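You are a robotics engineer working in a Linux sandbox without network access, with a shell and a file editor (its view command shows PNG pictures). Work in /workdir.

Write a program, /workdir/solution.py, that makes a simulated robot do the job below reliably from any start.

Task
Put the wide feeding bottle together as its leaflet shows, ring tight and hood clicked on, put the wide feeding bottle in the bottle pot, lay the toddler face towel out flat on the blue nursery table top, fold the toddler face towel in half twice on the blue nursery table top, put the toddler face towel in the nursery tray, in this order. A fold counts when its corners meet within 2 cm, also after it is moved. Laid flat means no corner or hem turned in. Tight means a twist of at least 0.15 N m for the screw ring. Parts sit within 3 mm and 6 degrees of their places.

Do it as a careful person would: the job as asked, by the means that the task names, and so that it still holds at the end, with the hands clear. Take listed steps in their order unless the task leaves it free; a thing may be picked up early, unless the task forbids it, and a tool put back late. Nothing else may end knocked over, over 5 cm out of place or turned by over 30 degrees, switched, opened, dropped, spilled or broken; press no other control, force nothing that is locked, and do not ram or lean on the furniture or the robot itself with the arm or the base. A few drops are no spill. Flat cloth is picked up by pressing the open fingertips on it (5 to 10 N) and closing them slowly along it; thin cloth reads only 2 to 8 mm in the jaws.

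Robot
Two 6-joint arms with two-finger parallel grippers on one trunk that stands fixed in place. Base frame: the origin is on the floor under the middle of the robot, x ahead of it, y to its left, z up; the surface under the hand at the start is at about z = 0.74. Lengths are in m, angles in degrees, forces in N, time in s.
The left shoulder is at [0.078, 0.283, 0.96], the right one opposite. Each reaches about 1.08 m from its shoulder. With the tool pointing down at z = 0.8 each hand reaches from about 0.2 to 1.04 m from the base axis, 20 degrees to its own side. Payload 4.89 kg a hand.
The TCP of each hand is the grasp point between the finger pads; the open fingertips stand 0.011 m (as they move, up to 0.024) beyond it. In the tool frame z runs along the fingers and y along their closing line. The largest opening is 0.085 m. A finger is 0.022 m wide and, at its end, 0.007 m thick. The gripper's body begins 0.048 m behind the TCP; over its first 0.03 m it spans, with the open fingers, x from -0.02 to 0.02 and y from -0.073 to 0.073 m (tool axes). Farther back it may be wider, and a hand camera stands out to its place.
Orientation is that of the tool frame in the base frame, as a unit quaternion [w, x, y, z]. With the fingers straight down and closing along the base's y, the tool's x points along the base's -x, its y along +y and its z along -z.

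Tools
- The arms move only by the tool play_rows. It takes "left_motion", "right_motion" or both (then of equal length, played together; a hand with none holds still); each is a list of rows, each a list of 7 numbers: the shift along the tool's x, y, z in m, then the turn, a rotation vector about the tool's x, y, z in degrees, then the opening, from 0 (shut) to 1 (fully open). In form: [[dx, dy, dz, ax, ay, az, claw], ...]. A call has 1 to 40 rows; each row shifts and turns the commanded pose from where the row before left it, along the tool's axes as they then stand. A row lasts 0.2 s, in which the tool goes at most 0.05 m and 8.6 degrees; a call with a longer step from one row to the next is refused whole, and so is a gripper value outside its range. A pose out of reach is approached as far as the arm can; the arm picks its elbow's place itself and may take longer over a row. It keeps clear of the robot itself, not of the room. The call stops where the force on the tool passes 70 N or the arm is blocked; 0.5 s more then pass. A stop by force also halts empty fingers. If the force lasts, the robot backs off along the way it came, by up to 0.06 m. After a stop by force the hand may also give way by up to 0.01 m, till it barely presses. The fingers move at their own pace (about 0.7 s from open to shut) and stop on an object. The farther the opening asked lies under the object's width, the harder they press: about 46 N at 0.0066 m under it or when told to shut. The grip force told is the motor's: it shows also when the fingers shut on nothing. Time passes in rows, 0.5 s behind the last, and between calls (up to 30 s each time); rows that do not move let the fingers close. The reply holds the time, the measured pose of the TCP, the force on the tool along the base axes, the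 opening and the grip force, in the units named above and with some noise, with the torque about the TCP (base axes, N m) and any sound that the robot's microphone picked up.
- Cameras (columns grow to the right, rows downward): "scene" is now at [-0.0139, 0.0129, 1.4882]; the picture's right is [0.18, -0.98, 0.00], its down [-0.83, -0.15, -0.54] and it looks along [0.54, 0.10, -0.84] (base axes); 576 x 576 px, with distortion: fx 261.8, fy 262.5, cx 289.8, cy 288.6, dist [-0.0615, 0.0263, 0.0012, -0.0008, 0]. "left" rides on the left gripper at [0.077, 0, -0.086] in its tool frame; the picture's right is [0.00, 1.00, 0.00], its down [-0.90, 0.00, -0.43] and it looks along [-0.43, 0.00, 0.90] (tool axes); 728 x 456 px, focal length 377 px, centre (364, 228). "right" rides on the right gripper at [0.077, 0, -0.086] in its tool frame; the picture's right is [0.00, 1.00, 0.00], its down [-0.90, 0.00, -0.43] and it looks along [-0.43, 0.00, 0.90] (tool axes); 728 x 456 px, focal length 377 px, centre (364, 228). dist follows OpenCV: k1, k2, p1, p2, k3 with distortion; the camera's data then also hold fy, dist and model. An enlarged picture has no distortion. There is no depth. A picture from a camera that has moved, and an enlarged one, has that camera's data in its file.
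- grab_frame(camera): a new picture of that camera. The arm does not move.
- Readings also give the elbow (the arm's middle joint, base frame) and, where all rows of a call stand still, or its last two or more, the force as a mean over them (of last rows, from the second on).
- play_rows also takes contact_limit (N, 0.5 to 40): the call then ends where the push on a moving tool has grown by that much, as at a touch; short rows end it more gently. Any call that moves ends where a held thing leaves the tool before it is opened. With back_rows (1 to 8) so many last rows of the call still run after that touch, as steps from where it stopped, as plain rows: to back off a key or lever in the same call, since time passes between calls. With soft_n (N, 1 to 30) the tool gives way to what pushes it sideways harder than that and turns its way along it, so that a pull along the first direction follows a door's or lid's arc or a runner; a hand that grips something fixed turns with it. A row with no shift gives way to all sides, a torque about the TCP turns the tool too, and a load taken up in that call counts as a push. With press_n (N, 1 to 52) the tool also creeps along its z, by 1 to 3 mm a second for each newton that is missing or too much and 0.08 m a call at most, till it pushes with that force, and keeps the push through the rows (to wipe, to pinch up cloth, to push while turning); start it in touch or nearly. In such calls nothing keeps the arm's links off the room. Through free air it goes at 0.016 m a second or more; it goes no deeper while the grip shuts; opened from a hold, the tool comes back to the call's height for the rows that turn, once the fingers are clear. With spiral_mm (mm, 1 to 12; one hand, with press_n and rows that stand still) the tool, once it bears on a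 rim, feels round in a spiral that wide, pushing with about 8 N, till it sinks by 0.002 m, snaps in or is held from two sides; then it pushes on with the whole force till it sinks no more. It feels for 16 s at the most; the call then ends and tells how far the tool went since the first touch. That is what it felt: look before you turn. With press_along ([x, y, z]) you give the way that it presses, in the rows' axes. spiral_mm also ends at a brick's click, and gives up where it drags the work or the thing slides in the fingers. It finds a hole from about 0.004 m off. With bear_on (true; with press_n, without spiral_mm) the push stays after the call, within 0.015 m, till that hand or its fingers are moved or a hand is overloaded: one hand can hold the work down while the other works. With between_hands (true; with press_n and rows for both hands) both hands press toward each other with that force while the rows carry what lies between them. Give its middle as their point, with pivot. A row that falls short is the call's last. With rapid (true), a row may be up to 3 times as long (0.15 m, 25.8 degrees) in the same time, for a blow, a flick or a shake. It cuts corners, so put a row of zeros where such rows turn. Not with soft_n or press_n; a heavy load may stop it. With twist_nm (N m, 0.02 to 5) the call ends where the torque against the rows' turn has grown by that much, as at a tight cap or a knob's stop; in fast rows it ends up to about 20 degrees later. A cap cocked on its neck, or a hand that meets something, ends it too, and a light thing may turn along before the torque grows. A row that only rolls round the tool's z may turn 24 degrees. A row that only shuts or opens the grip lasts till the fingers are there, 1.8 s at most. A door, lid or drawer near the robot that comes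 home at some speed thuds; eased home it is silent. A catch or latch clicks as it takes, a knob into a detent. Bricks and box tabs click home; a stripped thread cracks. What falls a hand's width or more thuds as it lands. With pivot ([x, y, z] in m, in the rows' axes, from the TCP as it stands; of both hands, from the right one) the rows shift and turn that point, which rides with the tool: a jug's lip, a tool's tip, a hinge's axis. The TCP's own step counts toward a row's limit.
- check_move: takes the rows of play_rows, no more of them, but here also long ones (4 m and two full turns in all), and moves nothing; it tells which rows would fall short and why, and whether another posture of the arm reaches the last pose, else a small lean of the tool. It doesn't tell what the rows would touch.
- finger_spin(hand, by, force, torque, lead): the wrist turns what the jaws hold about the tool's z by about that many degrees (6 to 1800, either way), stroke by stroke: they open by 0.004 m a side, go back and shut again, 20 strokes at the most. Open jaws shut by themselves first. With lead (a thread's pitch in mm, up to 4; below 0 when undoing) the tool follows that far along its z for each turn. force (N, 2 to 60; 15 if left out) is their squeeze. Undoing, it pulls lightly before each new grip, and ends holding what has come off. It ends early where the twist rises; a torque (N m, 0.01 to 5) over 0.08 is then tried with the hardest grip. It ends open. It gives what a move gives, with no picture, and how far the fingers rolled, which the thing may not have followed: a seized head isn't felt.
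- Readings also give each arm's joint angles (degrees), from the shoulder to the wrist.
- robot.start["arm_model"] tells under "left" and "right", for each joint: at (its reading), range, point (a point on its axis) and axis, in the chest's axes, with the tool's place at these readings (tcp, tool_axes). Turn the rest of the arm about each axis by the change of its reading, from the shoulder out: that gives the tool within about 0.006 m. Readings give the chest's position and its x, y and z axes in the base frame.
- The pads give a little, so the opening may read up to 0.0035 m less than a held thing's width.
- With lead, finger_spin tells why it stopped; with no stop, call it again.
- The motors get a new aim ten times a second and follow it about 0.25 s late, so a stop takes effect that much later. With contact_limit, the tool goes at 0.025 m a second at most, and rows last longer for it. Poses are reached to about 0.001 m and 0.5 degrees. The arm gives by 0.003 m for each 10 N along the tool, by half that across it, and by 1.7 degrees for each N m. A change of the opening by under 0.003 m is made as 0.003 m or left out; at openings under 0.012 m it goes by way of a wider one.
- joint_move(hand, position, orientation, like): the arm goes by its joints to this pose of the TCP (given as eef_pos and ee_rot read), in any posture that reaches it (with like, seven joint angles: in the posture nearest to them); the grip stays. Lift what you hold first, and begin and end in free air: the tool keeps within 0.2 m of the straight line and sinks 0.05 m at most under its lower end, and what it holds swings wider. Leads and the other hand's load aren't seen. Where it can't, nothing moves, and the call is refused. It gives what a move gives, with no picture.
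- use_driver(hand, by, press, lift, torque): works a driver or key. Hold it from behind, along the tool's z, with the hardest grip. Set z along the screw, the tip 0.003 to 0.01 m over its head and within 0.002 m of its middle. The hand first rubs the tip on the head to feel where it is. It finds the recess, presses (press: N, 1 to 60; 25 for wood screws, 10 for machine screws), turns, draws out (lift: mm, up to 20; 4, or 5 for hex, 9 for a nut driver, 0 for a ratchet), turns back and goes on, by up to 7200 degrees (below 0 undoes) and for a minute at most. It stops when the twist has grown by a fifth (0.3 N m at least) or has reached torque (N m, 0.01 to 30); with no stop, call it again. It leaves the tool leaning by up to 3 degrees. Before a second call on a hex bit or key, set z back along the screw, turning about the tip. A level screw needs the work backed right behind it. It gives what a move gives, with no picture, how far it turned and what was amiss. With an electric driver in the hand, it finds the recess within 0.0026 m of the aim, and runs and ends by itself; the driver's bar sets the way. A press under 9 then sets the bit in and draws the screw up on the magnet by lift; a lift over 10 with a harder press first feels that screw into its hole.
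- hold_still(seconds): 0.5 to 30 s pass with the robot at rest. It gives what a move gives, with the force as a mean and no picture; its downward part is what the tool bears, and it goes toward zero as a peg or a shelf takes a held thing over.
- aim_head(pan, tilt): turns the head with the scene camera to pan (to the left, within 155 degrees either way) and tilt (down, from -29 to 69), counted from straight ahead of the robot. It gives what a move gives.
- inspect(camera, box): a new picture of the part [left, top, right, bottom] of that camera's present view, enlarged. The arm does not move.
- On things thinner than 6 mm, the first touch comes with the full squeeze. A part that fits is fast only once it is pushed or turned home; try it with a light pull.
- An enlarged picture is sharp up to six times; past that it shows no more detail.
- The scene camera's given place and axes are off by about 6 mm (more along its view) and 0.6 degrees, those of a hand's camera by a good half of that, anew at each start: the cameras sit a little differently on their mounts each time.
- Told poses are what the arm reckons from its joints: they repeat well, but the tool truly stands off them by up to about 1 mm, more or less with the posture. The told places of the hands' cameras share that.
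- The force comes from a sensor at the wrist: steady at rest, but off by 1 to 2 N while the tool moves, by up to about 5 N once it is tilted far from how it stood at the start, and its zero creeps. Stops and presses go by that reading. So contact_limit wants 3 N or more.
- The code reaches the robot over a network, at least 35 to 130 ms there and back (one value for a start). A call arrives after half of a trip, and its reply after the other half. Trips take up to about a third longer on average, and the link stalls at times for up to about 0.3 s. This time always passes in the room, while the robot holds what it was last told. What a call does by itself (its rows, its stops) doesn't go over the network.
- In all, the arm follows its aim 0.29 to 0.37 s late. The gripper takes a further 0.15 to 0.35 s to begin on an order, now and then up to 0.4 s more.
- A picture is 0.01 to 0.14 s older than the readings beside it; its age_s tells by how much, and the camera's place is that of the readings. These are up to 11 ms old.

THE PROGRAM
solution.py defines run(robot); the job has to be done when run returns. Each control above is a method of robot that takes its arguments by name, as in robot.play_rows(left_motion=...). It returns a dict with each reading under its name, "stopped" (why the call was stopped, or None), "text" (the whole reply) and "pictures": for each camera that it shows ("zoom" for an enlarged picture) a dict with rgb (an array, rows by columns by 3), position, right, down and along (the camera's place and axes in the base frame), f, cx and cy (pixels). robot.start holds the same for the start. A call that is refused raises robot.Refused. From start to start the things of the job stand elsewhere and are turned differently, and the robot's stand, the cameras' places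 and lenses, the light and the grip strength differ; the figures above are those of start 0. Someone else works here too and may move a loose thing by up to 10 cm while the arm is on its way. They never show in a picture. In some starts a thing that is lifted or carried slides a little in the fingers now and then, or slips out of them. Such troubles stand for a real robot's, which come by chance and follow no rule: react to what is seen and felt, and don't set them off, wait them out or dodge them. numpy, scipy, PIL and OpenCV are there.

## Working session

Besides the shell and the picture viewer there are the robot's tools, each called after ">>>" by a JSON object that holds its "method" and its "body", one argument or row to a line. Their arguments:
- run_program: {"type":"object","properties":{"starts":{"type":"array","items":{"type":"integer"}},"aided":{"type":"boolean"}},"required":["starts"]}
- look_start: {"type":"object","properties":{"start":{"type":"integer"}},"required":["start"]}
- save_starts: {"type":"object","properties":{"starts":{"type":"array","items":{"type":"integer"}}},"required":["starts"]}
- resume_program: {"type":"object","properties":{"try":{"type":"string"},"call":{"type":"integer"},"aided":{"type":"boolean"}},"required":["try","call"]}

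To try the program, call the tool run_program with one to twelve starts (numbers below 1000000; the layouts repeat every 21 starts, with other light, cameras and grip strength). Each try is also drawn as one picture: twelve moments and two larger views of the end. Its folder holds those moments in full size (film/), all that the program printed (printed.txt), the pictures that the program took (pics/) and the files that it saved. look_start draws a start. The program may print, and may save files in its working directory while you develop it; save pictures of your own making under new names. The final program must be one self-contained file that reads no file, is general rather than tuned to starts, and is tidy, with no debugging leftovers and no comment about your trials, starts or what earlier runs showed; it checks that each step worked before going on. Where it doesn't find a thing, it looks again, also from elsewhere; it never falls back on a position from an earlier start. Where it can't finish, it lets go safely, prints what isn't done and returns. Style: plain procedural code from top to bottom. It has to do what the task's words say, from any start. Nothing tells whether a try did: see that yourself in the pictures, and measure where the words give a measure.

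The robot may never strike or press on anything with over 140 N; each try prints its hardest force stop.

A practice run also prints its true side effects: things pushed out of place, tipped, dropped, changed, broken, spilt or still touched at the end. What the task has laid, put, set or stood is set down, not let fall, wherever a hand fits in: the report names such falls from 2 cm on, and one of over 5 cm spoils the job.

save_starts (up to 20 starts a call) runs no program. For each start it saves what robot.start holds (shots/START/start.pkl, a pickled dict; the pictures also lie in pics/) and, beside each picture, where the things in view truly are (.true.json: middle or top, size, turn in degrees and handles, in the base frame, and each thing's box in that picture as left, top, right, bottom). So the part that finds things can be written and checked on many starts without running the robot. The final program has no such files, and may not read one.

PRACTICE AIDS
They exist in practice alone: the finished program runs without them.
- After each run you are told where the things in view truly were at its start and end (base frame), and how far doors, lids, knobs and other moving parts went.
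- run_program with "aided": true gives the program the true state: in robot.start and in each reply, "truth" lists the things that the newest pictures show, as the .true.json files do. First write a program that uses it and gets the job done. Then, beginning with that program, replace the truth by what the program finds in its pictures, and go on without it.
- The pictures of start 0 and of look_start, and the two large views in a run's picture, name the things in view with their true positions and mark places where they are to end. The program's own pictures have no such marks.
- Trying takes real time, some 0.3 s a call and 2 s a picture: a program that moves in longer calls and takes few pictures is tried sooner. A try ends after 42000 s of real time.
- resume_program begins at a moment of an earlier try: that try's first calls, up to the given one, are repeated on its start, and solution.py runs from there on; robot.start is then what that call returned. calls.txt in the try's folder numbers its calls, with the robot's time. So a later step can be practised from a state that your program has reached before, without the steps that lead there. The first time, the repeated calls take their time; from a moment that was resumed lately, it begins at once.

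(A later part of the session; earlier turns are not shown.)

```bash
cd /workdir; cat dev/s1_head.py dev/s3_move.py dev/s9_run.py
```

```text
"""Assembles the feeding bottle and stands it in its pot, then spreads the towel, folds it twice and trays it."""
from itertools import product

import cv2
import numpy as np
from scipy.ndimage import gaussian_filter1d, minimum_filter1d
from scipy.spatial.transform import Rotation

TABLE = 0.74
TABLE_DEPTH = 0.73
TABLE_THICK = 0.036
HANDS = ('left', 'right')
SIDE = {'left': 1, 'right': -1}
SHOULDER = {'left': np.array([0.02, 0.29]), 'right': np.array([0.02, -0.29])}
ARM_BASE = {'left': np.array([0.06, 0.42]), 'right': np.array([0.06, -0.42])}
FULLY_OPEN = 0.085
FINGERS_DOWN = np.diag([-1.0, 1.0, -1.0])
TRAVEL = 0.925
AHEAD = np.array([0.65, 0.0])

# Hues as (log red/green, log blue/green), counted from the hue of the table top.
HUES = {'table': (0, 0), 'white': (0.21, -0.17), 'beige': (0.27, -0.32), 'yellow': (0.40, -0.78),
        'green': (-0.38, -0.50), 'blue': (-0.33, 0.31), 'pink': (0.75, 0.10), 'purple': (0.42, 0.42)}
# How much each hue speaks for a thing.
LOOKS = {'bottle': {'beige': 1, 'white': 0.7}, 'sleeve': {'green': 1}, 'vent': {'blue': 1}, 'teat': {'yellow': 1},
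         'ring': {'pink': 1}, 'hood': {'white': 1}, 'pot': {'purple': 1}, 'tray': {'white': 1, 'beige': 1},
         'basket': {'green': 1, 'yellow': 1}, 'leaflet': {'white': 1, 'beige': 1, 'green': 1, 'pink': 1}}
# Round things by their profile of (height, radius); oblong things by half length, half width and height.
ROUND = {
    'bottle': [(0, 0.028), (0.011, 0.028), (0.078, 0.025), (0.105, 0.018)],
    'sleeve': [(0, 0.0285), (0.032, 0.029)],
    'vent': [(0, 0.0135), (0.013, 0.018), (0.016, 0.018), (0.021, 0.009)],
    'teat': [(0, 0.016), (0.003, 0.017), (0.036, 0.005), (0.040, 0.003)],
    'ring': [(0, 0.0245), (0.010, 0.025), (0.022, 0.0225)],
    'hood': [(0, 0.024), (0.022, 0.025), (0.052, 0.0125)],
    'pot': [(0, 0.036), (0.060, 0.040)],
}
OBLONG = {'leaflet': (0.0, 0.210, 0.265), 'tray': (0.110, 0.105, 0.035), 'basket': (0.125, 0.110, 0.045)}
LEAFLET_LEAN = 0.5

# For each part, in the leaflet's order: the height of the grasp point over its foot, the gap to come with, the gap
# that centres it, what the jaws read when they hold it, and the height of its foot on the standing bottle.
PARTS = {
    'bottle': {'hold': 0.110, 'wide': 0.074, 'snug': 0.033, 'reads': (0.031, 0.041)},
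    'sleeve': {'hold': 0.024, 'wide': 0.078, 'snug': 0.054, 'reads': (0.015, 0.046), 'seat': 0.011},
    'vent': {'hold': 0.032, 'wide': 0.056, 'snug': 0.033, 'reads': (0.031, 0.039), 'seat': 0.0925},
    'teat': {'hold': 0.034, 'wide': 0.050, 'snug': 0.020, 'reads': (0.008, 0.026), 'seat': 0.110},
    'ring': {'hold': 0.022, 'wide': 0.070, 'snug': 0.046, 'reads': (0.044, 0.053), 'seat': 0.100},
    'hood': {'hold': 0.034, 'wide': 0.070, 'snug': 0.046, 'reads': (0.044, 0.053), 'seat': 0.107},
}
SLIDE = 0.03            # how far a part may have slid down in the jaws
PITCH = 0.003
THREAD = 750            # how far the ring turns from the start of its thread until it is tight

TOWEL = (0.265, 0.332)
CLOTH = TABLE + 0.003   # the top of one layer
HANG = 1.17             # the height at which two hands hold the towel clear of the table
HIGH = 1.43             # the height at which one hand holds it while the other takes its lowest tip
HANDS_APART = 0.142
PINCH_GAP = 0.065
INSET = 0.018           # how far from the side hem a corner is pinched
FLAP = 0.045            # how much of the hem is gathered in the jaws
LANDS = 0.03            # how far beyond the hand that hem comes to lie when it is let go
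SKEW = 0.012            # half of how far the second fold pushes its inner layer out

READING = {}    # the newest readings
AIM = {}        # for each hand, what it was last told: x, y, z, yaw, tilt, lean and the gap of the jaws
PLACE = {}      # for each thing that stands on the table: x, y and yaw
SCENE = {}      # the head camera's last picture and its offset, and the extent of the table top
HELD = {}       # for each hand that holds a part: its name and the height of the grasp point over its foot
MOUNTED = []    # the parts that are on the bottle


class GiveUp(Exception):
    """A step could not be done."""


# ---------------------------------------------------------------- moving

def tool_axes(pose):
    return Rotation.from_euler('ZYX', pose[3:6], degrees=True).as_matrix() @ FINGERS_DOWN


def tcp(hand):
    return np.array(READING[hand + '_eef_pos'], float)


def jaws(hand):
    return READING[hand + '_opening']


def measured_pose(hand, like):
    """The pose that the hand reads, with the whole turns of the yaw and the gap taken from a like pose."""
    axes = Rotation.from_quat(np.roll(READING[hand + '_ee_rot'], -1)).as_matrix()
    yaw, tilt, lean = Rotation.from_matrix(axes @ FINGERS_DOWN).as_euler('ZYX', degrees=True)
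    return np.array([*tcp(hand), like[3] + (yaw - like[3] + 180) % 360 - 180, tilt, lean, like[6]])


def reach(hand, xy):
    return np.linalg.norm(np.asarray(xy)[..., :2] - ARM_BASE[hand], axis=-1)


def to(xy=None, z=None, yaw=None, gap=None, tilt=0.0, lean=0.0, step=0.048, turn=8.2):
    """The end of one leg of a hand's way; what is left out stays as it is. Step and turn are the most for a row."""
    x, y, tilt, lean = (None,) * 4 if xy is None else (xy[0], xy[1], tilt, lean)
    return {'pose': np.array([x, y, z, yaw, tilt, lean, gap], float), 'step': step, 'turn': turn}


def ways_for(legs):
    """The poses, row by row, of the hands that the legs name; within a leg the hands keep time with each other."""
    ways = {hand: [AIM[hand]] for hand in HANDS if any(hand in leg for leg in legs)}
    for leg in legs:
        changes, count = {}, 1
        for hand, way in ways.items():
            end = leg.get(hand, to())
            change = changes[hand] = np.nan_to_num(end['pose'] - way[-1])
            count = max(count, np.linalg.norm(change[:3]) / end['step'], np.abs(change[3:6]).sum() / end['turn'])
        count = int(np.ceil(count - 1e-6))
        for hand, way in ways.items():
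            start = way[-1]
            way += [start + changes[hand] * np.r_[[row / count] * 6, 1] for row in range(1, count + 1)]
    return ways


def row_between(before, after):
    axes = tool_axes(before)
    shift = axes.T @ (after[:3] - before[:3])
    turn = Rotation.from_matrix(axes.T @ tool_axes(after)).as_rotvec(degrees=True)
    if abs(turn[2]) > 8.5 and np.linalg.norm(shift) < 3e-4:
        shift[:2] = turn[:2] = 0
    return np.round([*shift, *turn, np.clip(after[6] / FULLY_OPEN, 0, 1)], 7).tolist()


def keep_track(hand, way, stopped, press):
    """Works out where the commanded pose stands after a call, since the next rows count from there."""
    way = np.array(way)
    if stopped:
        fine = np.stack([np.interp(np.arange(0, len(way) - 0.99, 0.02), range(len(way)), part) for part in way.T], 1)
        misses = np.linalg.norm(fine[:, :3] - tcp(hand), axis=1)
        misses += np.abs((fine[:, 3] - measured_pose(hand, way[0])[3] + 180) % 360 - 180) * 0.001
        AIM[hand] = fine[misses.argmin()]
        AIM[hand][6] = way[max(1, int(np.ceil(misses.argmin() * 0.02)))][6]
    else:
        AIM[hand] = way[-1]
    now = measured_pose(hand, AIM[hand])
    astray = np.linalg.norm(now[:3] - AIM[hand][:3]) > 0.0025 or np.abs(now[3:6] - AIM[hand][3:6]).max() > 1.2
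    moved = np.ptp(way[:, :3], axis=0).max() > 0
    if press:
        AIM[hand][2] = now[2] - 0.00044 * press
    elif stopped and ('measured' in stopped or astray):
        AIM[hand] = now
    elif moved and astray and np.linalg.norm(READING[hand + '_contact_force']) < 4:
        AIM[hand] = now


def play(robot, legs, **options):
    """Plays legs, each a dict of ends by hand. Gives the reason if the robot stopped early."""
    ways = ways_for(legs)
    for first in range(0, len(next(iter(ways.values()))) - 1, 40):
        pieces = {hand: way[first:first + 41] for hand, way in ways.items()}
        rows = {hand + '_motion': [row_between(*pair) for pair in zip(piece, piece[1:])]
                for hand, piece in pieces.items()}
        READING.update(robot.play_rows(**rows, **options))
        if READING['stopped']:
            break
    for hand, piece in pieces.items():
        keep_track(hand, piece, READING['stopped'], options.get('press_n'))
    return READING['stopped']


def go(robot, hand, *ends, **options):
    return play(robot, [{hand: end} for end in ends], **options)


def line_up(robot, hand, xy, z=None):
    """Takes out what the hand's reading is still off from a place."""
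    for _ in range(2):
        off = np.r_[xy, tcp(hand)[2] if z is None else z] - tcp(hand)
        if np.linalg.norm(off) > 0.0008:
            go(robot, hand, to(AIM[hand][:2] + off[:2], AIM[hand][2] + off[2]), to())


def rest_of(hand):
    return to((0.45, 0.52 * SIDE[hand]), 1.06, 0, step=0.1, turn=18)


def park(robot, hands=HANDS):
    """Takes empty hands up and aside, out of the other's way and of the head camera's view."""
    hands = [hand for hand in hands if np.linalg.norm(AIM[hand][:3] - rest_of(hand)['pose'][:3]) > 0.02]
    low = {hand: to(z=TRAVEL) for hand in hands if AIM[hand][2] < TRAVEL - 0.005}
    if low:
        play(robot, [low])
    if hands:
        play(robot, [{hand: rest_of(hand) for hand in hands}], rapid=True)


def travel(robot, hand, xy, yaw, gap=None, z=TRAVEL):
    """Brings a hand over a place, high enough to clear everything on the table."""
    park(robot, [other for other in HANDS if other != hand])
    rise = [to(z=z)] if AIM[hand][2] < z - 0.005 else []
    if hand in HELD:
        return go(robot, hand, *rise, to(xy, z, yaw), to())
    return go(robot, hand, *rise, to(), to(xy, z, yaw, gap, step=0.09, turn=20), to(), rapid=True)


# ---------------------------------------------------------------- looking

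def camera_shift(picture, hand):
    """How far a hand's camera sits off its given place, in the tool's axes, by where it shows the open finger pads."""
    edges = [((0.008, 0, 0.0105), (-0.008, 0, 0.0105), (0, -1, 0)), ((-0.011, 0, 0.005), (-0.011, 0, -0.018), (0, -1, 0)),
             ((0.011, 0.002, 0.009), (0.011, 0.006, 0.009), (0, 0, 1)), ((0.011, 0.007, 0.007), (0.011, 0.007, 0.002), (0, 1, 0))]
    rims = np.array([[np.linspace(first, last, 8) + (0, jaws(hand) / 2, 0) + way * np.array(out)
                      for first, last, out in edges] for way in (0.0007, -0.0007)]).reshape(2, -1, 3)
    axes = tool_axes(AIM[hand])
    rims = tcp(hand) + np.concatenate([rims, rims * (1, -1, 1)], 1) @ axes.T
    light = cv2.GaussianBlur(np.log(picture['rgb'].max(2) + np.float32(8)), (0, 0), 1.0)
    best = np.zeros(3)
    for step, count in ((0.001, 10), (0.00025, 5)):
        shifts = best + step * (np.indices((2 * count + 1,) * 3).reshape(3, -1).T - count)
        points = rims - (shifts @ axes.T)[:, None, None]
        at = np.round(pixels(picture, points[..., :2], points[..., 2:])).astype(int)
        outside, inside = np.moveaxis(light[at[..., 1].clip(0, len(light) - 1), at[..., 0]], 1, 0)
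        best = shifts[np.minimum(outside - inside, 0.6).sum(1).argmax()]
    return best


def hand_picture(robot, hand):
    picture = robot.grab_frame(camera=hand)['pictures'][hand]
    return dict(picture, position=picture['position'] + tool_axes(AIM[hand]) @ SCENE[hand])


def hand_view(robot, hand, centre=None, half=0.22, z=TABLE):
    return plan_view(hand_picture(robot, hand), tcp(hand)[:2] if centre is None else centre, half, 0.001, z)


def corrected(picture):
    return dict(picture, position=picture['position'] + np.r_[SCENE['offset'], 0])


def enlarged(robot, centre, half):
    """The head camera's enlarged picture of a square on the table."""
    picture = corrected(SCENE['picture'])
    at = pixels(picture, grid(centre, half, 2 * half).reshape(-1, 2), TABLE)
    side = min(np.ptp(at, axis=0).max(), len(picture['rgb']) - 2)
    low = np.clip((at.min(0) + at.max(0) - side) / 2, 0, len(picture['rgb']) - 1 - side)
    box = [int(value) for value in (*low, *(low + side))]
    return corrected(robot.inspect(camera='scene', box=box)['pictures']['zoom'])


def loose_things():
    return [name for name in ROUND if name not in MOUNTED and name not in [held[0] for held in HELD.values()]]


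def survey(robot):
    """Finds the table and the things on it with the head camera, and gives its view."""
    park(robot)
    SCENE['picture'] = robot.grab_frame(camera='scene')['pictures']['scene']
    view = plan_view(corrected(SCENE['picture']), AHEAD, 0.8, 0.002)
    if 'edge' not in SCENE:
        trace_table(view)
    for name in OBLONG:
        if name not in PLACE or outline_fit(view, name, PLACE[name][None, :2], PLACE[name][2:], blur=0.006)[0] < 0.3:
            fit, xy, yaw = find_anywhere(view, name)
            if fit > 0.35:
                PLACE[name] = np.r_[xy, yaw]
    between = [PLACE[name][:2] for name in ('tray', 'basket') if name in PLACE]
    middle = SCENE['middle'] = np.mean(between, 0) - (0.04, 0) if len(between) == 2 else AHEAD
    close = view if 'bottle' in MOUNTED else plan_view(enlarged(robot, middle - (0, 0.04), 0.36), middle, 0.5, 0.0015)
    for name in loose_things():
        fit, xy, _ = find_anywhere(close, name)
        if fit < 0.5 and close is not view:
            fit, xy, _ = max((fit, xy, 0), find_anywhere(view, name), key=lambda found: found[0])
        if fit > 0.4:
            PLACE[name] = np.r_[xy, 0]
    return view


def glance(robot, hand, wanted):
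    """Brings the places of the loose things that a hand's camera sees up to date; tells if the wanted one is there."""
    view = hand_view(robot, hand)
    seen = {}
    for name in loose_things():
        least = 0.35 if name == 'pot' and 'bottle' in MOUNTED else 0.55
        fit, xy = find_near(view, name, PLACE[name][:2], 0.033) if name in PLACE else (0, None)
        if fit < least:
            fit, xy, _ = find_anywhere(view, name)
            fit -= 0.1
        if fit >= least:
            seen[name] = xy
    shifts = [xy - PLACE[name][:2] for name, xy in seen.items() if name in PLACE]
    shifts = [shift for shift in shifts if np.linalg.norm(shift) < 0.04]
    if shifts and not SCENE['offset'].any():
        SCENE['offset'] = np.median(shifts, 0) + 1e-9
        for place in [SCENE['edge'], SCENE['middle'], *PLACE.values()]:
            place[:2] += SCENE['offset']
    PLACE.update({name: np.r_[xy, 0] for name, xy in seen.items()})
    return wanted in seen


def search(robot, name):
    """Looks for a thing with the head camera, and then from above with each hand."""
    PLACE.pop(name, None)
    if not HELD:
        survey(robot)
    back = PLACE['leaflet'][0] - 0.12 if 'leaflet' in PLACE else 0.55
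    for x, y in ((back, 0.0), (back - 0.22, 0.0), (back - 0.05, 0.25), (back - 0.22, 0.25), (back - 0.22, -0.28),
                 (back, -0.28)):
        if name in PLACE:
            return
        hand = min(HELD or HANDS, key=lambda one: reach(one, (x, y)))
        if reach(hand, (x, y)) < 0.84:
            travel(robot, hand, (x, y), 0, FULLY_OPEN, 0.99)
            glance(robot, hand, name)
    if name not in PLACE:
        raise GiveUp(f'the {name} is not to be seen')




# ---------------------------------------------------------------- the job

def begin(robot):
    READING.update(robot.start)
    for hand in HANDS:
        AIM[hand] = measured_pose(hand, [0, 0, 0, 0, 0, 0, FULLY_OPEN])
        SCENE[hand] = camera_shift(robot.start['pictures'][hand], hand)
    SCENE['offset'] = np.zeros(2)
    survey(robot)


def let_go_safely(robot):
    """Lowers whatever the hands hold till it rests, and opens them."""
    for hand in HANDS:
        if AIM[hand][6] < 0.001:
            go(robot, hand, to(z=TABLE + (HELD[hand][1] - 0.005 if hand in HELD else 0.04), step=0.005), contact_limit=4)
            release(robot, hand, FULLY_OPEN)


def run(robot):
    to_do = ['putting the bottle together', 'standing it in the pot', 'spreading, folding and traying the towel']
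    try:
        begin(robot)
        assemble_bottle(robot)
        del to_do[0]
        way = put_in_pot(robot)
        to_do = to_do[1:] + ['sliding the pot back'] * bool(way)
        do_towel(robot)
        del to_do[0]
        if way:
            return_pot(robot, way)
    except (GiveUp, robot.Refused) as trouble:
        print(f'Stopped: {trouble}. Not done: {"; ".join(to_do)}.')
        let_go_safely(robot)
    park(robot)
```

```bash
cd /workdir; cat dev/s5a_cloth.py dev/s5c_fold.py
```

```text
# ---------------------------------------------------------------- the towel in pictures

def across(vector):
    return np.array([-vector[1], vector[0]])


def bearing(vector):
    return np.degrees(np.arctan2(vector[1], vector[0]))


def towel_outline(view):
    """Points 2 mm apart, anticlockwise round the largest patch of the towel's colour in a view, and its area."""
    outlines = cv2.findContours(view['cloth'], cv2.RETR_EXTERNAL, cv2.CHAIN_APPROX_NONE)[0]
    points = max(outlines, key=cv2.contourArea, default=np.zeros((1, 1, 2)))[:, 0, ::-1] * view['cell'] + view['corner']
    area = cv2.contourArea(points.astype(np.float32), oriented=True)
    if abs(area) < 0.001:
        return None, 0.0
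    points = gaussian_filter1d(points[::1 if area > 0 else -1], 1.2, axis=0, mode='wrap')
    along = np.cumsum(np.linalg.norm(points - np.roll(points, 1, 0), axis=1))
    marks = np.arange(0, along[-1], 0.002)
    return np.stack([np.interp(marks, along, part, period=along[-1]) for part in points.T], 1), abs(area)


def corners_of(outline):
    """The pointed places of an outline, each with its two edges, their angle and the outline's points close by."""
    ahead, behind = np.roll(outline, -10, 0) - outline, np.roll(outline, 10, 0) - outline
    angles = np.degrees(np.arctan2(*ahead.T) - np.arctan2(*behind.T)) % 360
    corners = []
    for at in np.flatnonzero((angles < 140) & (angles == minimum_filter1d(angles, 19, mode='wrap'))):
        sides = [outline[(at + way * np.arange(2, 16)) % len(outline)] for way in (1, -1)]
        edges = np.array([unit(side[-4:].mean(0) - side[:4].mean(0)) for side in sides])
        corners.append({'tip': outline[at], 'edges': edges, 'rim': np.concatenate([[outline[at]], *sides]),
                        'angle': np.degrees(np.arccos(np.clip(edges[0] @ edges[1], -1, 1)))})
    return corners


def corner_near(outline, place, within):
    corners = [] if outline is None else corners_of(outline)
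    corners = [corner for corner in corners if np.linalg.norm(corner['tip'] - place) < within]
    return min(corners, key=lambda corner: np.linalg.norm(corner['tip'] - place), default=None)


def look_at_towel(robot, z=CLOTH):
    """The towel's outline and area as the head camera sees them with the hands aside."""
    outline = towel_outline(survey(robot))[0]
    if outline is None:
        raise GiveUp('the towel is not to be seen')
    middle = (outline.min(0) + outline.max(0)) / 2
    half = np.ptp(outline, axis=0).max() / 2 + 0.06
    outline, area = towel_outline(plan_view(enlarged(robot, middle, half), middle, half + 0.06, 0.001, z))
    if outline is None:
        raise GiveUp('the towel is not to be seen')
    return outline, area


def top_layer(view, seeds):
    """The view with only the topmost layer as its cloth: what lies even with the seeds, up to the nearest edges."""
    light = cv2.GaussianBlur(view['light'], (0, 0), 0.8)
    even = view['cloth'] * (np.hypot(*np.gradient(light)) < 0.035)
    patches = cv2.connectedComponents(cv2.erode(even, None), connectivity=4)[1]
    top = np.bincount(sample(view, patches, seeds).ravel(), minlength=2)[1:].argmax() + 1
    return dict(view, cloth=cv2.dilate((patches == top).astype(np.uint8), None, iterations=3))


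def corner_below(robot, hand, expected, seeds=None):
    """The corner that a hand's camera sees at about the expected place, or None; with seeds, one of their layer."""
    view = hand_view(robot, hand, expected, 0.14, CLOTH)
    return corner_near(towel_outline(view if seeds is None else top_layer(view, seeds))[0], expected, 0.04)


def long_hems(outline):
    """The pairs of square corners, left and right, that a straight hem of the towel's length joins; the nearest first."""
    corners = [corner for corner in corners_of(outline) if abs(corner['angle'] - 90) < 22]
    hems = []
    for left, right in product(corners, corners):
        hem = right['tip'] - left['tip']
        straight = min((left['edges'] @ unit(hem)).max(), (right['edges'] @ -unit(hem)).max()) > 0.92
        if straight and hem[1] < -0.25 and abs(np.linalg.norm(hem) - TOWEL[1]) < 0.028:
            hems.append((left, right))
    return sorted(hems, key=lambda pair: pair[0]['tip'][0] + pair[1]['tip'][0])


def outermost(corner, way):
    """The tip of the oblong, with a side along that way, that takes in all the layers at a corner."""
    axes = np.array([way, across(way)])
    axes *= -np.sign(axes @ corner['edges'].sum(0))[:, None]
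    return (corner['rim'] @ axes.T).max(0) @ axes


def box_of(outline):
    """The four corners of the smallest oblong round an outline: near left, near right, far left, far right."""
    points = cv2.boxPoints(cv2.minAreaRect(outline.astype(np.float32))).astype(float)
    left, right = np.split(points[np.argsort(-points[:, 1])], 2)
    return np.stack([left[np.argsort(left[:, 0])], right[np.argsort(right[:, 0])]], 1).reshape(4, 2)


def lowest_tip(pictures, spots):
    """The place at which to pinch the lowest tip of the towel that hangs over the given spots, by what shows as cloth
    in all the pictures. None if nothing does."""
    masks = [np.pad(towel_coloured(smoothed(picture))[1:-1, 1:-1], 1) for picture in pictures]

    def cloth_at(z):
        inside = spots
        for picture, mask in zip(pictures, masks):
            column, row = np.clip(pixels(picture, inside, z), 0, np.array(mask.shape[::-1]) - 1).round().astype(int).T
            inside = inside[mask[row, column] > 0]
        return inside

    for z in np.arange(HIGH - 0.46, HIGH - 0.06, 0.003):
        tip = cloth_at(z)
        if len(tip) > 2:
            over = cloth_at(z + 0.018)
            over = over[np.linalg.norm(over - tip[len(tip) // 2], axis=1) < 0.04]
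            if len(over) > 4:
                return np.r_[over.mean(0), z + 0.018]
    return None


# ---------------------------------------------------------------- folding the towel

def hem_grips(tips, inward):
    """Pinches, by hand, at both ends of the hem between a left and a right corner, and whether both can be made."""
    hem = unit(tips[1] - tips[0])
    grips = {hand: edge_grip(tip + INSET * SIDE[hand] * hem, inward, bearing(SIDE[hand] * hem))
             for hand, tip in zip(HANDS, tips)}
    return grips, all([can_grip(hand, grip) for hand, grip in grips.items()])


def resting_corner(robot, hand, way, inset):
    """The corner that a fold heads for, as the hand sees it that is nearly there and about that far in from the side
    hem. None if it isn't there."""
    view = hand_view(robot, hand, half=0.17, z=CLOTH)
    points, outward = grid((0, 0), 0.17, 0.001)[view['cloth'] > 0], -heading(AIM[hand][3])
    points = points[(points @ way > 0.025) & (points @ outward < np.linalg.norm(inset) + 0.035)]
    if len(points) < 200:
        return None
    side = np.sort(points @ outward)[-30]
    band = points[np.abs(points @ outward - side + 0.018) < 0.018]
    return tcp(hand)[:2] + np.sort(band @ way)[-10] * way + side * outward


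def swing_over(robot, stays, insets, way, length, rest):
    """Folds the pinched hem over, in an arc low enough to leave the rest where it lies, till each hand is just over the
    height rest and at its inset from the corner that stays; the last bit it goes by sight. Gives where those corners
    lie, or None if it went amiss."""
    starts, low = {hand: tcp(hand)[:2] for hand in stays}, TABLE + rest + 0.02
    arc = [(0.15, low + 0.01), (0.42, low + 0.17 * length - 0.01), (0.65, low + 0.17 * length - 0.01), (1, low), (1, low)]
    play(robot, [{hand: to(start + part * (stays[hand] + insets[hand] - 0.012 * way - start), z, step=0.018)
                  for hand, start in starts.items()} for part, z in arc])
    for _ in range(5):
        stays = {hand: resting_corner(robot, hand, way, insets[hand] @ across(way)) for hand in stays}
        if any(corner is None or not has_cloth(hand) for hand, corner in stays.items()):
            return None
        shifts = {hand: stays[hand] + insets[hand] - tcp(hand)[:2] for hand in stays}
        if max(map(np.linalg.norm, shifts.values())) > 0.06:
            return None
        play(robot, [{hand: to(AIM[hand][:2] + shift, step=0.01) for hand, shift in shifts.items()}, {hand: to() for hand in stays}])
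        if max(map(np.linalg.norm, shifts.values())) < 0.005:
            break
    return stays


def layer_ends(robot, hand, place, way, layers):
    """Looks at the corners that lie stacked at a place. Gives where the topmost one lies and how far the outermost
    reach, from that place: along the way and toward the side of the hand's camera."""
    axes = np.array([way, across(way) * np.sign(across(way) @ -heading(AIM[hand][3]))])
    view = hand_view(robot, hand, place, 0.12, TABLE + 0.005 * layers)
    spots = grid((-0.01, -0.01), 0.045, 0.001)
    top, every = (spots[sample(view, seen['cloth'], place + spots @ axes) > 0]
                  for seen in (top_layer(view, place + grid((-0.048, -0.048), 0.012, 0.002) @ axes), view))
    if len(top) < 200:
        return np.full((2, 2), -0.06)
    return np.array([top[np.argmax(top.sum(1))], np.sort(every, axis=0)[-8] - 0.001])


def folded_box(robot, depth, width, layers):
    """The corners, in the order of box_of, if the towel lies as a tidy oblong of about that size; else None."""
    outline, area = look_at_towel(robot, CLOTH + 0.0025 * layers)
    box = box_of(outline)
    sides = np.linalg.norm(box[[2, 1]] - box[0], axis=1)
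    return box if np.abs(sides - 0.008 - (depth, width)).max() < 0.025 and area > 0.83 * sides.prod() else None


def fold_lengthwise(robot, tips):
    """Folds the flat towel with both hands, its far hem onto the near one, till the crease lies halfway. The upper
    layer is put down a little to the right, since the second fold will push its left end out. Gives, by hand, how far
    its corners lie off the lower ones, or None."""
    stays, moves = tips.reshape(2, 2, 2)
    hem, way = unit(stays[1] - stays[0]), unit((stays - moves).sum(0))
    grips, possible = hem_grips(moves, way)
    if not possible or not hem_grips(stays - 0.03 * way, -way)[1]:
        return None
    hover(robot, grips)
    seen = [corner_below(robot, hand, tip) for hand, tip in zip(HANDS, moves)]
    if None in seen:
        return None
    lower = None
    if pinch(robot, hem_grips(np.array([outermost(corner, way) for corner in seen]), way)[0], TABLE + 0.033):
        insets = {hand: ((INSET - 0.003) * SIDE[hand] + SKEW) * hem - 0.046 * way for hand in HANDS}
        lower = swing_over(robot, dict(zip(HANDS, stays)), insets, way, TOWEL[0], 0.041)
        play(robot, [{hand: to(AIM[hand][:2] + 0.008 * way, lean=lean_toward(hand, way, 25)) for hand in HANDS},
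                     {hand: to(z=TABLE + 0.042, step=0.01) for hand in HANDS}])
    let_go(robot, HANDS, 0.075)
    return lower and {hand: layer_ends(robot, hand, lower[hand], way, 2)[0] for hand in HANDS}


def fold_across(robot):
    """Folds the left end of the strip onto its right end, with one hand that takes both layers."""
    for attempt in range(4):
        box = folded_box(robot, TOWEL[0] / 2, TOWEL[1], 2)
        if box is None:
            return False
        tips, creases = box.reshape(2, 2, 2)
        way, inset = unit(tips[1] - tips[0]), 0.45 * (creases - tips).mean(0)
        hand = 'left' if reach('left', tips[1] + inset) < max(0.85, reach('right', tips[0] + inset)) else 'right'
        grip = edge_grip(tips[0] + inset, way, bearing(inset), 6 + attempt, 0.05, 0.07)
        can_grip(hand, grip)
        hover(robot, {hand: grip}, 0.83)
        seen = corner_below(robot, hand, tips[0])
        if seen is None:
            continue
        for key in ('start', 'end'):
            grip[key] = grip[key] + outermost(seen, way) - tips[0]
        if pinch(robot, {hand: grip}, TABLE + 0.036) and jaws(hand) > 0.0058:
            inset = (tcp(hand)[:2] - outermost(seen, way)) @ across(way) * across(way) - 0.052 * way
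            lower = swing_over(robot, {hand: tips[1]}, {hand: inset}, way, TOWEL[1], 0.052)
            go(robot, hand, to(z=TABLE + 0.052, step=0.01))
            let_go(robot, [hand])
            return lower and list(layer_ends(robot, hand, lower[hand], way, 4))
        let_go(robot, [hand], grip['gap'])
    return False


def lay_folded(robot, length, middle, yaw, floor, lean=28):
    """Lifts the folded towel by its last fold and lays it down, loose ends first. The hand leans back as far as makes
    up for how the layers shift on each other in the bend."""
    back, hang = heading(yaw + 90), length - 0.03
    lean *= np.sign(AIM['right'][5])
    end = middle + back * (length / 2 - 0.046)
    start, high = end - back * (hang + 0.02), TABLE + hang + 0.08
    if 'pot' in PLACE and gap_to('pot', np.linspace(AIM['right'][:2], start, 20)).min() < 0.09:
        high = TABLE + hang + height_of('bottle') + 0.03
    go(robot, 'right', to(AIM['right'][:2] - heading(AIM['right'][3] + 90) * hang / 2, TABLE + hang, step=0.015),
       to(z=high, step=0.03), to(start, high, yaw, lean=lean, step=0.03), to(), to(), to(z=floor + hang + 0.006, step=0.015),
       to(start + 0.03 * back, floor + hang - 0.019, lean=lean, step=0.015), to(end, floor + 0.046, lean=lean, step=0.015), to())
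    kept = has_cloth('right')
    let_go(robot, ['right'], 0.04)
    return kept


def grip_folded(robot):
    """Pinches all the layers at the last fold. Gives the folded towel's length, or None."""
    for _ in range(3):
        box = folded_box(robot, TOWEL[0] / 2, TOWEL[1] / 2, 4)
        if box is None:
            return None
        left, right = box[::2].mean(0), box[1::2].mean(0)
        grip = edge_grip(left, unit(right - left), bearing(across(right - left)), 10, 0.06, FULLY_OPEN)
        hover(robot, {'right': grip}, 0.83)
        if pinch(robot, {'right': grip}, TABLE + 0.04) and jaws('right') > 0.0085:
            return np.linalg.norm(right - left)
        let_go(robot, ['right'], FULLY_OPEN)
    return None


def put_in_tray(robot):
    length = grip_folded(robot)
    if length is None or not lay_folded(robot, length, PLACE['tray'][:2], (PLACE['tray'][2] + 45) % 90 - 45, TABLE + 0.004):
        return False
    box = folded_box(robot, TOWEL[0] / 2, TOWEL[1] / 2, 6)
    if box is None or gap_to('tray', box).max() > 0.012:
        return False
    way = unit(box[1] - box[0])
    travel(robot, 'right', box[1] + 0.03 * across(way), bearing(across(way)))
    return list(layer_ends(robot, 'right', box[1], way, 5))


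def do_towel(robot):
    for attempt in range(5):
        if fold_lengthwise(robot, spread_towel(robot, attempt > 0)) and fold_across(robot) and put_in_tray(robot):
            return
    raise GiveUp('the towel is not folded in the tray')
```

```bash
cd /workdir; cat dev/s5b_towel.py
```

```text
# ---------------------------------------------------------------- pinching cloth

def spot_grip(spot, yaw):
    """A pinch that closes on a spot from both sides."""
    return {'start': spot, 'end': spot, 'yaw': yaw, 'lean': 0.0, 'gap': PINCH_GAP}


def edge_grip(point, inward, yaw, lean=0.0, flap=FLAP, gap=PINCH_GAP):
    """A pinch of an edge at a point: one finger pins the cloth a flap's length in, and the other, which the lean
    brings lower, sweeps up to it."""
    return {'start': point + inward * (flap - gap / 2), 'end': point + inward * (flap - 0.003), 'yaw': yaw, 'gap': gap,
            'lean': lean * np.sign(inward @ heading(yaw + 90))}


def corner_grip(corner, toward):
    """A pinch of a corner, on the hem that leads toward a point."""
    which = np.argmax(corner['edges'] @ (toward - corner['tip']))
    hem = corner['edges'][which]
    inset = INSET + max(0.0, FLAP * (corner['edges'][1 - which] @ hem))
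    return edge_grip(corner['tip'] + inset * hem, across(hem) * (1 - 2 * which), bearing(hem))


def can_grip(hand, grip):
    """Tells if a hand can make a pinch, and sets its yaw to one that the wrist can take."""
    grip['yaw'] = (grip['yaw'] + 90 * SIDE[hand] + 180) % 360 - 180 - 90 * SIDE[hand]
    if grip['yaw'] * SIDE[hand] > 60 or abs(grip['yaw'] - bearing(grip['start'] - SHOULDER[hand])) > 168:
        grip.update(yaw=grip['yaw'] - 180 * np.sign(grip['yaw']), lean=-grip['lean'])
    return (0.3 < reach(hand, grip['start']) < 0.88 and inside_table(grip['start']) > 0.008
            and room_at(grip['start'], TABLE + 0.028, grip['yaw'], grip['gap']) > 0.001)


def has_cloth(hand):
    return 0.0008 < jaws(hand) < 0.035 and AIM[hand][6] < 0.001


def holders():
    return [hand for hand in HANDS if has_cloth(hand)]


def hover(robot, grips, z=0.82):
    """Brings the open hands over their pinches, from the sides where there are two."""
    park(robot, [hand for hand in HANDS if hand not in grips and not has_cloth(hand)])
    side = 0.04 * (len(grips) - 1)
    play(robot, [{hand: to(z=max(AIM[hand][2], TRAVEL)) for hand in grips},
                 {hand: to(grip['start'] + (0, side * SIDE[hand]), 0.94, grip['yaw'], grip['gap'], step=0.09, turn=20)
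                  for hand, grip in grips.items()}, {hand: to() for hand in grips}], rapid=True)
    play(robot, [{hand: to(grip['start'], TRAVEL) for hand, grip in grips.items()}, {hand: to(z=z) for hand in grips},
                 {hand: to() for hand in grips}])


def pinch(robot, grips, low):
    """Presses the open fingertips on the cloth, from a height just over it, closes them and lifts a little.
    Tells if all the hands then hold cloth."""
    if play(robot, [{hand: to(grip['start'], yaw=grip['yaw'], lean=grip['lean']) for hand, grip in grips.items()},
                    {hand: to(z=low, step=0.012) for hand in grips}]):
        return False
    for _ in range(3):
        play(robot, [{hand: to() for hand in grips}] * 6, press_n=7)
        if all(READING[hand + '_contact_force'][2] > 4 for hand in grips):
            break
    closing = [{hand: to(grip['start'] + (grip['end'] - grip['start']) * part, gap=grip['gap'] * (1 - part),
                         lean=grip['lean']) for hand, grip in grips.items()} for part in (*np.linspace(0, 1, 9), 1)]
    play(robot, closing, press_n=7)
    play(robot, [{hand: to(z=tcp(hand)[2] + 0.012, step=0.008) for hand in grips}, {hand: to() for hand in grips}])
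    return all(map(has_cloth, grips))


def let_go(robot, hands, gap=PINCH_GAP):
    """Opens the hands, draws them back along their fingers and lifts them."""
    outs = {hand: AIM[hand][:3] - 0.045 * tool_axes(AIM[hand])[:, 2] for hand in hands}
    play(robot, [{hand: to(gap=gap) for hand in hands},
                 {hand: to(out, out[2], tilt=AIM[hand][4], lean=AIM[hand][5], step=0.015) for hand, out in outs.items()},
                 {hand: to(out, max(out[2], TRAVEL)) for hand, out in outs.items()}])


def lean_toward(hand, way, degrees):
    """The lean that tips the hand's body that far along a way, and with it the flap in its jaws; less where the arm is
    already folded close."""
    degrees = np.clip(220 * (reach(hand, AIM[hand]) - 0.25), 0, degrees)
    return -degrees * np.sign(way @ heading(AIM[hand][3] + 90))


def pinch_corners(robot, corners, toward, seeds=None):
    """Pinches a corner with each hand that has one, after a look from close by; if one fails, they let go again."""
    grips = {hand: corner_grip(corner, toward[hand]) for hand, corner in corners.items()}
    if not all([can_grip(hand, grip) for hand, grip in grips.items()]):
        return False
    hover(robot, grips)
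    seen = {hand: corner_below(robot, hand, corner['tip'], seeds) for hand, corner in corners.items()}
    if None not in seen.values():
        for hand, key in product(corners, ('start', 'end')):
            grips[hand][key] = grips[hand][key] + seen[hand]['tip'] - corners[hand]['tip']
        if pinch(robot, grips, TABLE + 0.036):
            return True
    let_go(robot, corners)
    return False


def pinch_middle(robot, outline, turn):
    """Pinches the towel well inside its outline, however it lies."""
    if any(gap_to(name, outline.mean(0)) < 0.02 for name in ('basket', 'tray') if name in PLACE):
        outline = look_at_towel(robot, TABLE + 0.035)[0]
    spots = grid(outline.mean(0), 0.1, 0.01).reshape(-1, 2)
    depths = np.array([cv2.pointPolygonTest(outline.astype(np.float32), tuple(spot), True) for spot in spots])
    for name in PLACE:
        depths = np.minimum(depths, np.abs(gap_to(name, spots)) - (0.06 if name in ('pot', 'leaflet') else 0.02))
    spot = spots[depths.argmax()]
    hand = min(HANDS, key=lambda one: reach(one, spot))
    yaws = np.roll([0, -90, -45], turn) * SIDE[hand]
    grip = spot_grip(spot, max(yaws, key=lambda yaw: min(room_at(spot, 0.78, yaw, PINCH_GAP, ['basket']), 0.01)))
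    hover(robot, {hand: grip}, 0.86)
    view = hand_view(robot, hand, spot, 0.1, TABLE + 0.02)
    if sample(view, view['cloth'], grid(spot, 0.016, 0.004)).mean() > 0.5:
        go(robot, hand, to(z=0.78, step=0.005), contact_limit=5)
        if pinch(robot, {hand: grip}, AIM[hand][2]):
            return
    let_go(robot, [hand])


# ---------------------------------------------------------------- spreading the towel

def towel_place():
    """The middle and yaw of the roomiest place for the flat towel, its long side across, and how long a run-up there
    is to its near side. At worst it reaches over the rim of the basket or the tray."""
    box = np.array([(-1, 1), (-1, -1), (1, -1), (1, 1)]) * TOWEL / 2
    sides = np.concatenate([np.linspace(box[at - 1], box[at], 6)[1:] for at in range(4)])
    middles = grid(SCENE['middle'], 0.168, 0.008).reshape(-1, 2)
    best = (-9.0,)
    for yaw in range(-20, 21, 5):
        points, corners = middles[:, None] + turned(sides, yaw), middles[:, None] + turned(box, yaw)
        firm = [inside_table(corners).min(1) + 0.005,
                0.9 - np.maximum(reach('left', corners[:, 3]), reach('right', corners[:, 2])),
                np.minimum(reach('left', corners[:, 0]), reach('right', corners[:, 1])) - 0.29]
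        firm += [gap_to(name, points[:, 14:]).min(1) - 0.025 * (name == 'leaflet') for name in PLACE]
        run_up = np.minimum((corners[:, :2, 0].min(1) - 0.28) / heading(yaw)[0], 0.1)
        if 'pot' in PLACE:
            offset = turned(PLACE['pot'][:2] - middles, -yaw)
            beyond = np.abs(offset) - box[3]
            firm += [np.linalg.norm(np.maximum(beyond, 0), axis=1) + np.minimum(beyond.max(1), 0) - 0.04,
                     gap_to('pot', corners).min(1) - 0.06]
            in_front = (offset[:, 0] < 0) & (beyond[:, 1] < 0.045)
            run_up = np.where(in_front, np.minimum(run_up, beyond[:, 0] - 0.045), run_up)
        rooms = np.minimum(firm + [gap_to(name, points).min(1) for name in PLACE], 0.06)
        score = rooms.min(0) + 0.3 * rooms.mean(0) + 3 * np.minimum(firm, 0).sum(0) + 0.25 * np.minimum(run_up, 0.07)
        at = np.argmax(score - 0.02 * np.linalg.norm(middles - SCENE['middle'], axis=1))
        if score[at] - 2e-4 * abs(yaw) > best[0]:
            best = (score[at] - 2e-4 * abs(yaw), middles[at], yaw, run_up[at])
    return best[1:]


def hanging_line(holder):
    return np.array([0.58, 0.07 * SIDE[holder]])


def holding_high(hand):
    return to(hanging_line(hand), HIGH, -50 * SIDE[hand], tilt=-30, step=0.045)


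def from_the_side(hand, xy, z, yaw, short=0.0, **rest):
    """An end for a hand that points nearly level, from its own side, and stays that far short of a place."""
    return to(xy[:2] - short * heading(-yaw * SIDE[hand]), z, -yaw * SIDE[hand], tilt=-80, **rest)


def take_lowest_tip(robot, holder, taker, missed):
    """The free hand sees how far the towel hangs down, looks at its lowest tip from three sides with the camera level
    with it, and pinches it. Tells if it has it; if not, the place is added to those missed, which it leaves out."""
    line = hanging_line(holder)

    def look(z, yaw):
        end = from_the_side(taker, line, z, yaw, 0.17, gap=FULLY_OPEN, step=0.07, turn=16)
        go(robot, taker, end, to(), rapid=True)
        return hand_picture(robot, taker)

    tip = lowest_tip([look(1.12, 52)], line + np.outer(np.arange(-0.12, 0.12, 0.002), heading(90 - 52 * SIDE[taker])))
    if tip is not None:
        spots = grid(line, 0.12, 0.003).reshape(-1, 2)
        for place in missed[-2:]:
            spots = spots[np.linalg.norm(spots - place, axis=1) > 0.02]
        tip = lowest_tip([look(tip[2] + 0.045, yaw) for yaw in (15, 33, 52)], spots)
    if tip is None:
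        return False
    z = max(tip[2], HIGH - 0.42)
    go(robot, taker, from_the_side(taker, tip, z, 52, 0.09), from_the_side(taker, tip, z, 52, step=0.025), to(),
       to(gap=0))
    if has_cloth(taker):
        return True
    missed.append(tip[:2])
    go(robot, taker, to(gap=FULLY_OPEN), from_the_side(taker, tip, z, 52, 0.12))
    return False


def change_hands(robot, holder, taker, length):
    """The two hands that hold the towel change places, the upper for the lower, and the one that was up lets go. With
    only a short length between them, it lets go when they are side by side."""
    line = hanging_line(taker)
    play(robot, [{hand: to((line[0], SIDE[hand] * np.clip(0.42 * length, 0.055, 0.11)), HIGH - length / 2, -50 * SIDE[hand],
                           tilt=-55, step=0.045) for hand in HANDS}])
    if length > 0.22:
        play(robot, [{taker: holding_high(taker), holder: from_the_side(holder, line, HIGH - 0.9 * length, 50, 0.025)}])
    go(robot, holder, to(gap=FULLY_OPEN), from_the_side(holder, AIM[holder], AIM[holder][2], 52, 0.14, step=0.035))
    go(robot, taker, holding_high(taker))


def take_diagonal(robot):
    """Hands the towel from hand to hand by its lowest tip, till the two hold opposite corners. Tells if they do."""
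    holder, = holders()
    taker = HANDS[holder == 'left']
    go(robot, taker, to(gap=FULLY_OPEN))
    park(robot, [taker])
    go(robot, holder, to(z=max(AIM[holder][2], 1.0), step=0.035),
       to(hanging_line(holder) + (0, 0.08 * SIDE[holder]), 1.25, -50 * SIDE[holder], tilt=-15), holding_high(holder))
    missed = []
    for _ in range(8):
        if not has_cloth(holder):
            break
        if take_lowest_tip(robot, holder, taker, missed):
            length = np.linalg.norm(tcp(holder) - tcp(taker))
            if length > 0.32:
                return True
            change_hands(robot, holder, taker, length)
            holder, taker, missed = taker, holder, []
    go(robot, taker, to(hanging_line(taker) + (-0.1, 0.25 * SIDE[taker]), 1.12, tilt=-30))
    park(robot, [taker])
    go(robot, holder, to(SCENE['middle'], HANG), to(z=0.82, step=0.03))
    let_go(robot, [holder])
    return False


def held_line(middle, yaw, width, z, lean=0, **pace):
    """Ends for both hands side by side about a place, no higher than the arms reach there."""
    spots = {hand: middle + SIDE[hand] * width / 2 * heading(yaw + 90) for hand in HANDS}
    z = min([z] + [0.95 + 2 * max(0.875 - reach(hand, spot), 0) for hand, spot in spots.items()])
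    return {hand: to(spot, z, yaw - 90 * SIDE[hand], lean=-lean * SIDE[hand], **pace) for hand, spot in spots.items()}


def draw_taut(robot, width):
    """Hangs the towel between the hands, at first that far apart, and draws it taut. Gives how far apart they then
    are, or 0 if one has lost it."""
    middle = towel_place()[0]
    play(robot, [held_line(middle, 0, width, HANG, step=0.04), {hand: to() for hand in HANDS}])
    if len(holders()) == 2:
        play(robot, [held_line(middle, 0, 0.44, HANG, step=0.004)], contact_limit=3)
    return np.linalg.norm(tcp('left') - tcp('right')) * (len(holders()) == 2)


def draw_out(robot, width, way):
    """Draws the towel that hangs between the hands out over its place. The way has, for each leg, how far beyond the
    place's near side the hands are, their height and their lean."""
    middle, yaw, run_up = towel_place()
    way = [(TOWEL[0] / 2, HANG, 0), (-run_up, HANG, 0), *[(-run_up, way[0][1], 0)] * 3, *way[1:]]
    play(robot, [held_line(middle + (part - TOWEL[0] / 2) * heading(yaw), yaw, width, z, lean, step=0.03)
                 for part, z, lean in way] + [{hand: to() for hand in HANDS}])
    return heading(yaw)


def take_long_hem(robot):
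    """Lays the towel, held by opposite corners, down as a triangle. Its two other corners then stand out side by side,
    each a long hem away from the farther hand; the nearer hand lets go and pinches the one that lies on top."""
    taut = draw_taut(robot, np.linalg.norm(tcp('left') - tcp('right')) - 0.02)
    if not taut:
        return
    forward = draw_out(robot, taut - 0.03, [(0, TABLE + 0.25, 0), (0.06, TABLE + 0.17, 0), (0.2, TABLE + 0.08, 0)])
    middle = (tcp('left') + tcp('right'))[:2] / 2
    view = plan_view(enlarged(robot, middle - 0.13 * forward, 0.18), middle - 0.1 * forward, 0.2, 0.001, CLOTH)
    both, top = (towel_outline(layers)[0] for layers in (view, top_layer(view, grid(middle - 0.03 * forward, 0.02, 0.002))))
    corner = None if top is None else corner_near(top, top[np.argmin(top @ forward)], 0.02)
    hand = 'left'
    if corner:
        both_tips = both[both @ forward < corner['tip'] @ forward + 0.03].mean(0)
        hand = HANDS[int((2 * corner['tip'] - middle - both_tips) @ across(forward) < 0)]
    toward = {hand: tcp(HANDS[hand == 'left'])[:2]}
    let_go(robot, [hand])
    for _ in range(2 if corner else 0):
        if pinch_corners(robot, {hand: corner}, toward, grid(corner['tip'] + 0.045 * corner['edges'].sum(0), 0.01, 0.002)):
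            break


def lay_flat(robot):
    """Lifts the towel by the two pinched corners and, if they are the ends of a long hem, lays it out. If they are
    not, one hand lets go."""
    between = tcp('left')[:2] - tcp('right')[:2]
    halfway = (tcp('left')[:2] - between / 2 + towel_place()[0]) / 2
    width = max(np.linalg.norm(between) - 0.015, HANDS_APART)
    play(robot, [{hand: to(z=0.96, step=0.035) for hand in HANDS},
                 held_line(halfway, bearing(-across(between)) / 2, width, 1.09, step=0.04)])
    taut = draw_taut(robot, width)
    if abs(taut + 0.03 - TOWEL[1]) < 0.035:
        draw_out(robot, taut - 0.005, [(0, TABLE + TOWEL[0], 0), (0.055, TABLE + TOWEL[0] - 0.055, 0),
                                       (TOWEL[0] - LANDS - 0.025, TABLE + 0.05, 20), (TOWEL[0] - LANDS, TABLE + 0.04, 20)])
        let_go(robot, HANDS, 0.05)
    elif taut:
        let_go(robot, [max(HANDS, key=jaws)])


def spread_towel(robot, anew):
    """Opens the towel in the air and lays it out, till it lies flat with its long side across. Where only a corner or
    a hem is amiss, it lays it once more by a hem that is in order. Gives the corners, in the order of box_of."""
    touch_ups = 0
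    for turn in range(14):
        if not holders():
            outline, area = look_at_towel(robot)
            hems = long_hems(outline)
            if len(hems) == 2 and (turn or not anew):
                tips = np.array([corner['tip'] for hem in hems for corner in hem])
                if np.linalg.norm(tips[:2] - tips[2:], axis=1).min() > TOWEL[0] - 0.024:
                    return tips
            if hems and area > 0.6 * np.prod(TOWEL) and touch_ups < 3:
                left, right = hems[touch_ups // 2 % len(hems)]
                touch_ups += 1
                pinch_corners(robot, {'left': left, 'right': right}, {'left': right['tip'], 'right': left['tip']})
            else:
                touch_ups = 0
                pinch_middle(robot, outline, turn)
        if len(holders()) == 1 and take_diagonal(robot):
            take_long_hem(robot)
        if len(holders()) == 2:
            lay_flat(robot)
    raise GiveUp('the towel does not lie flat')
```

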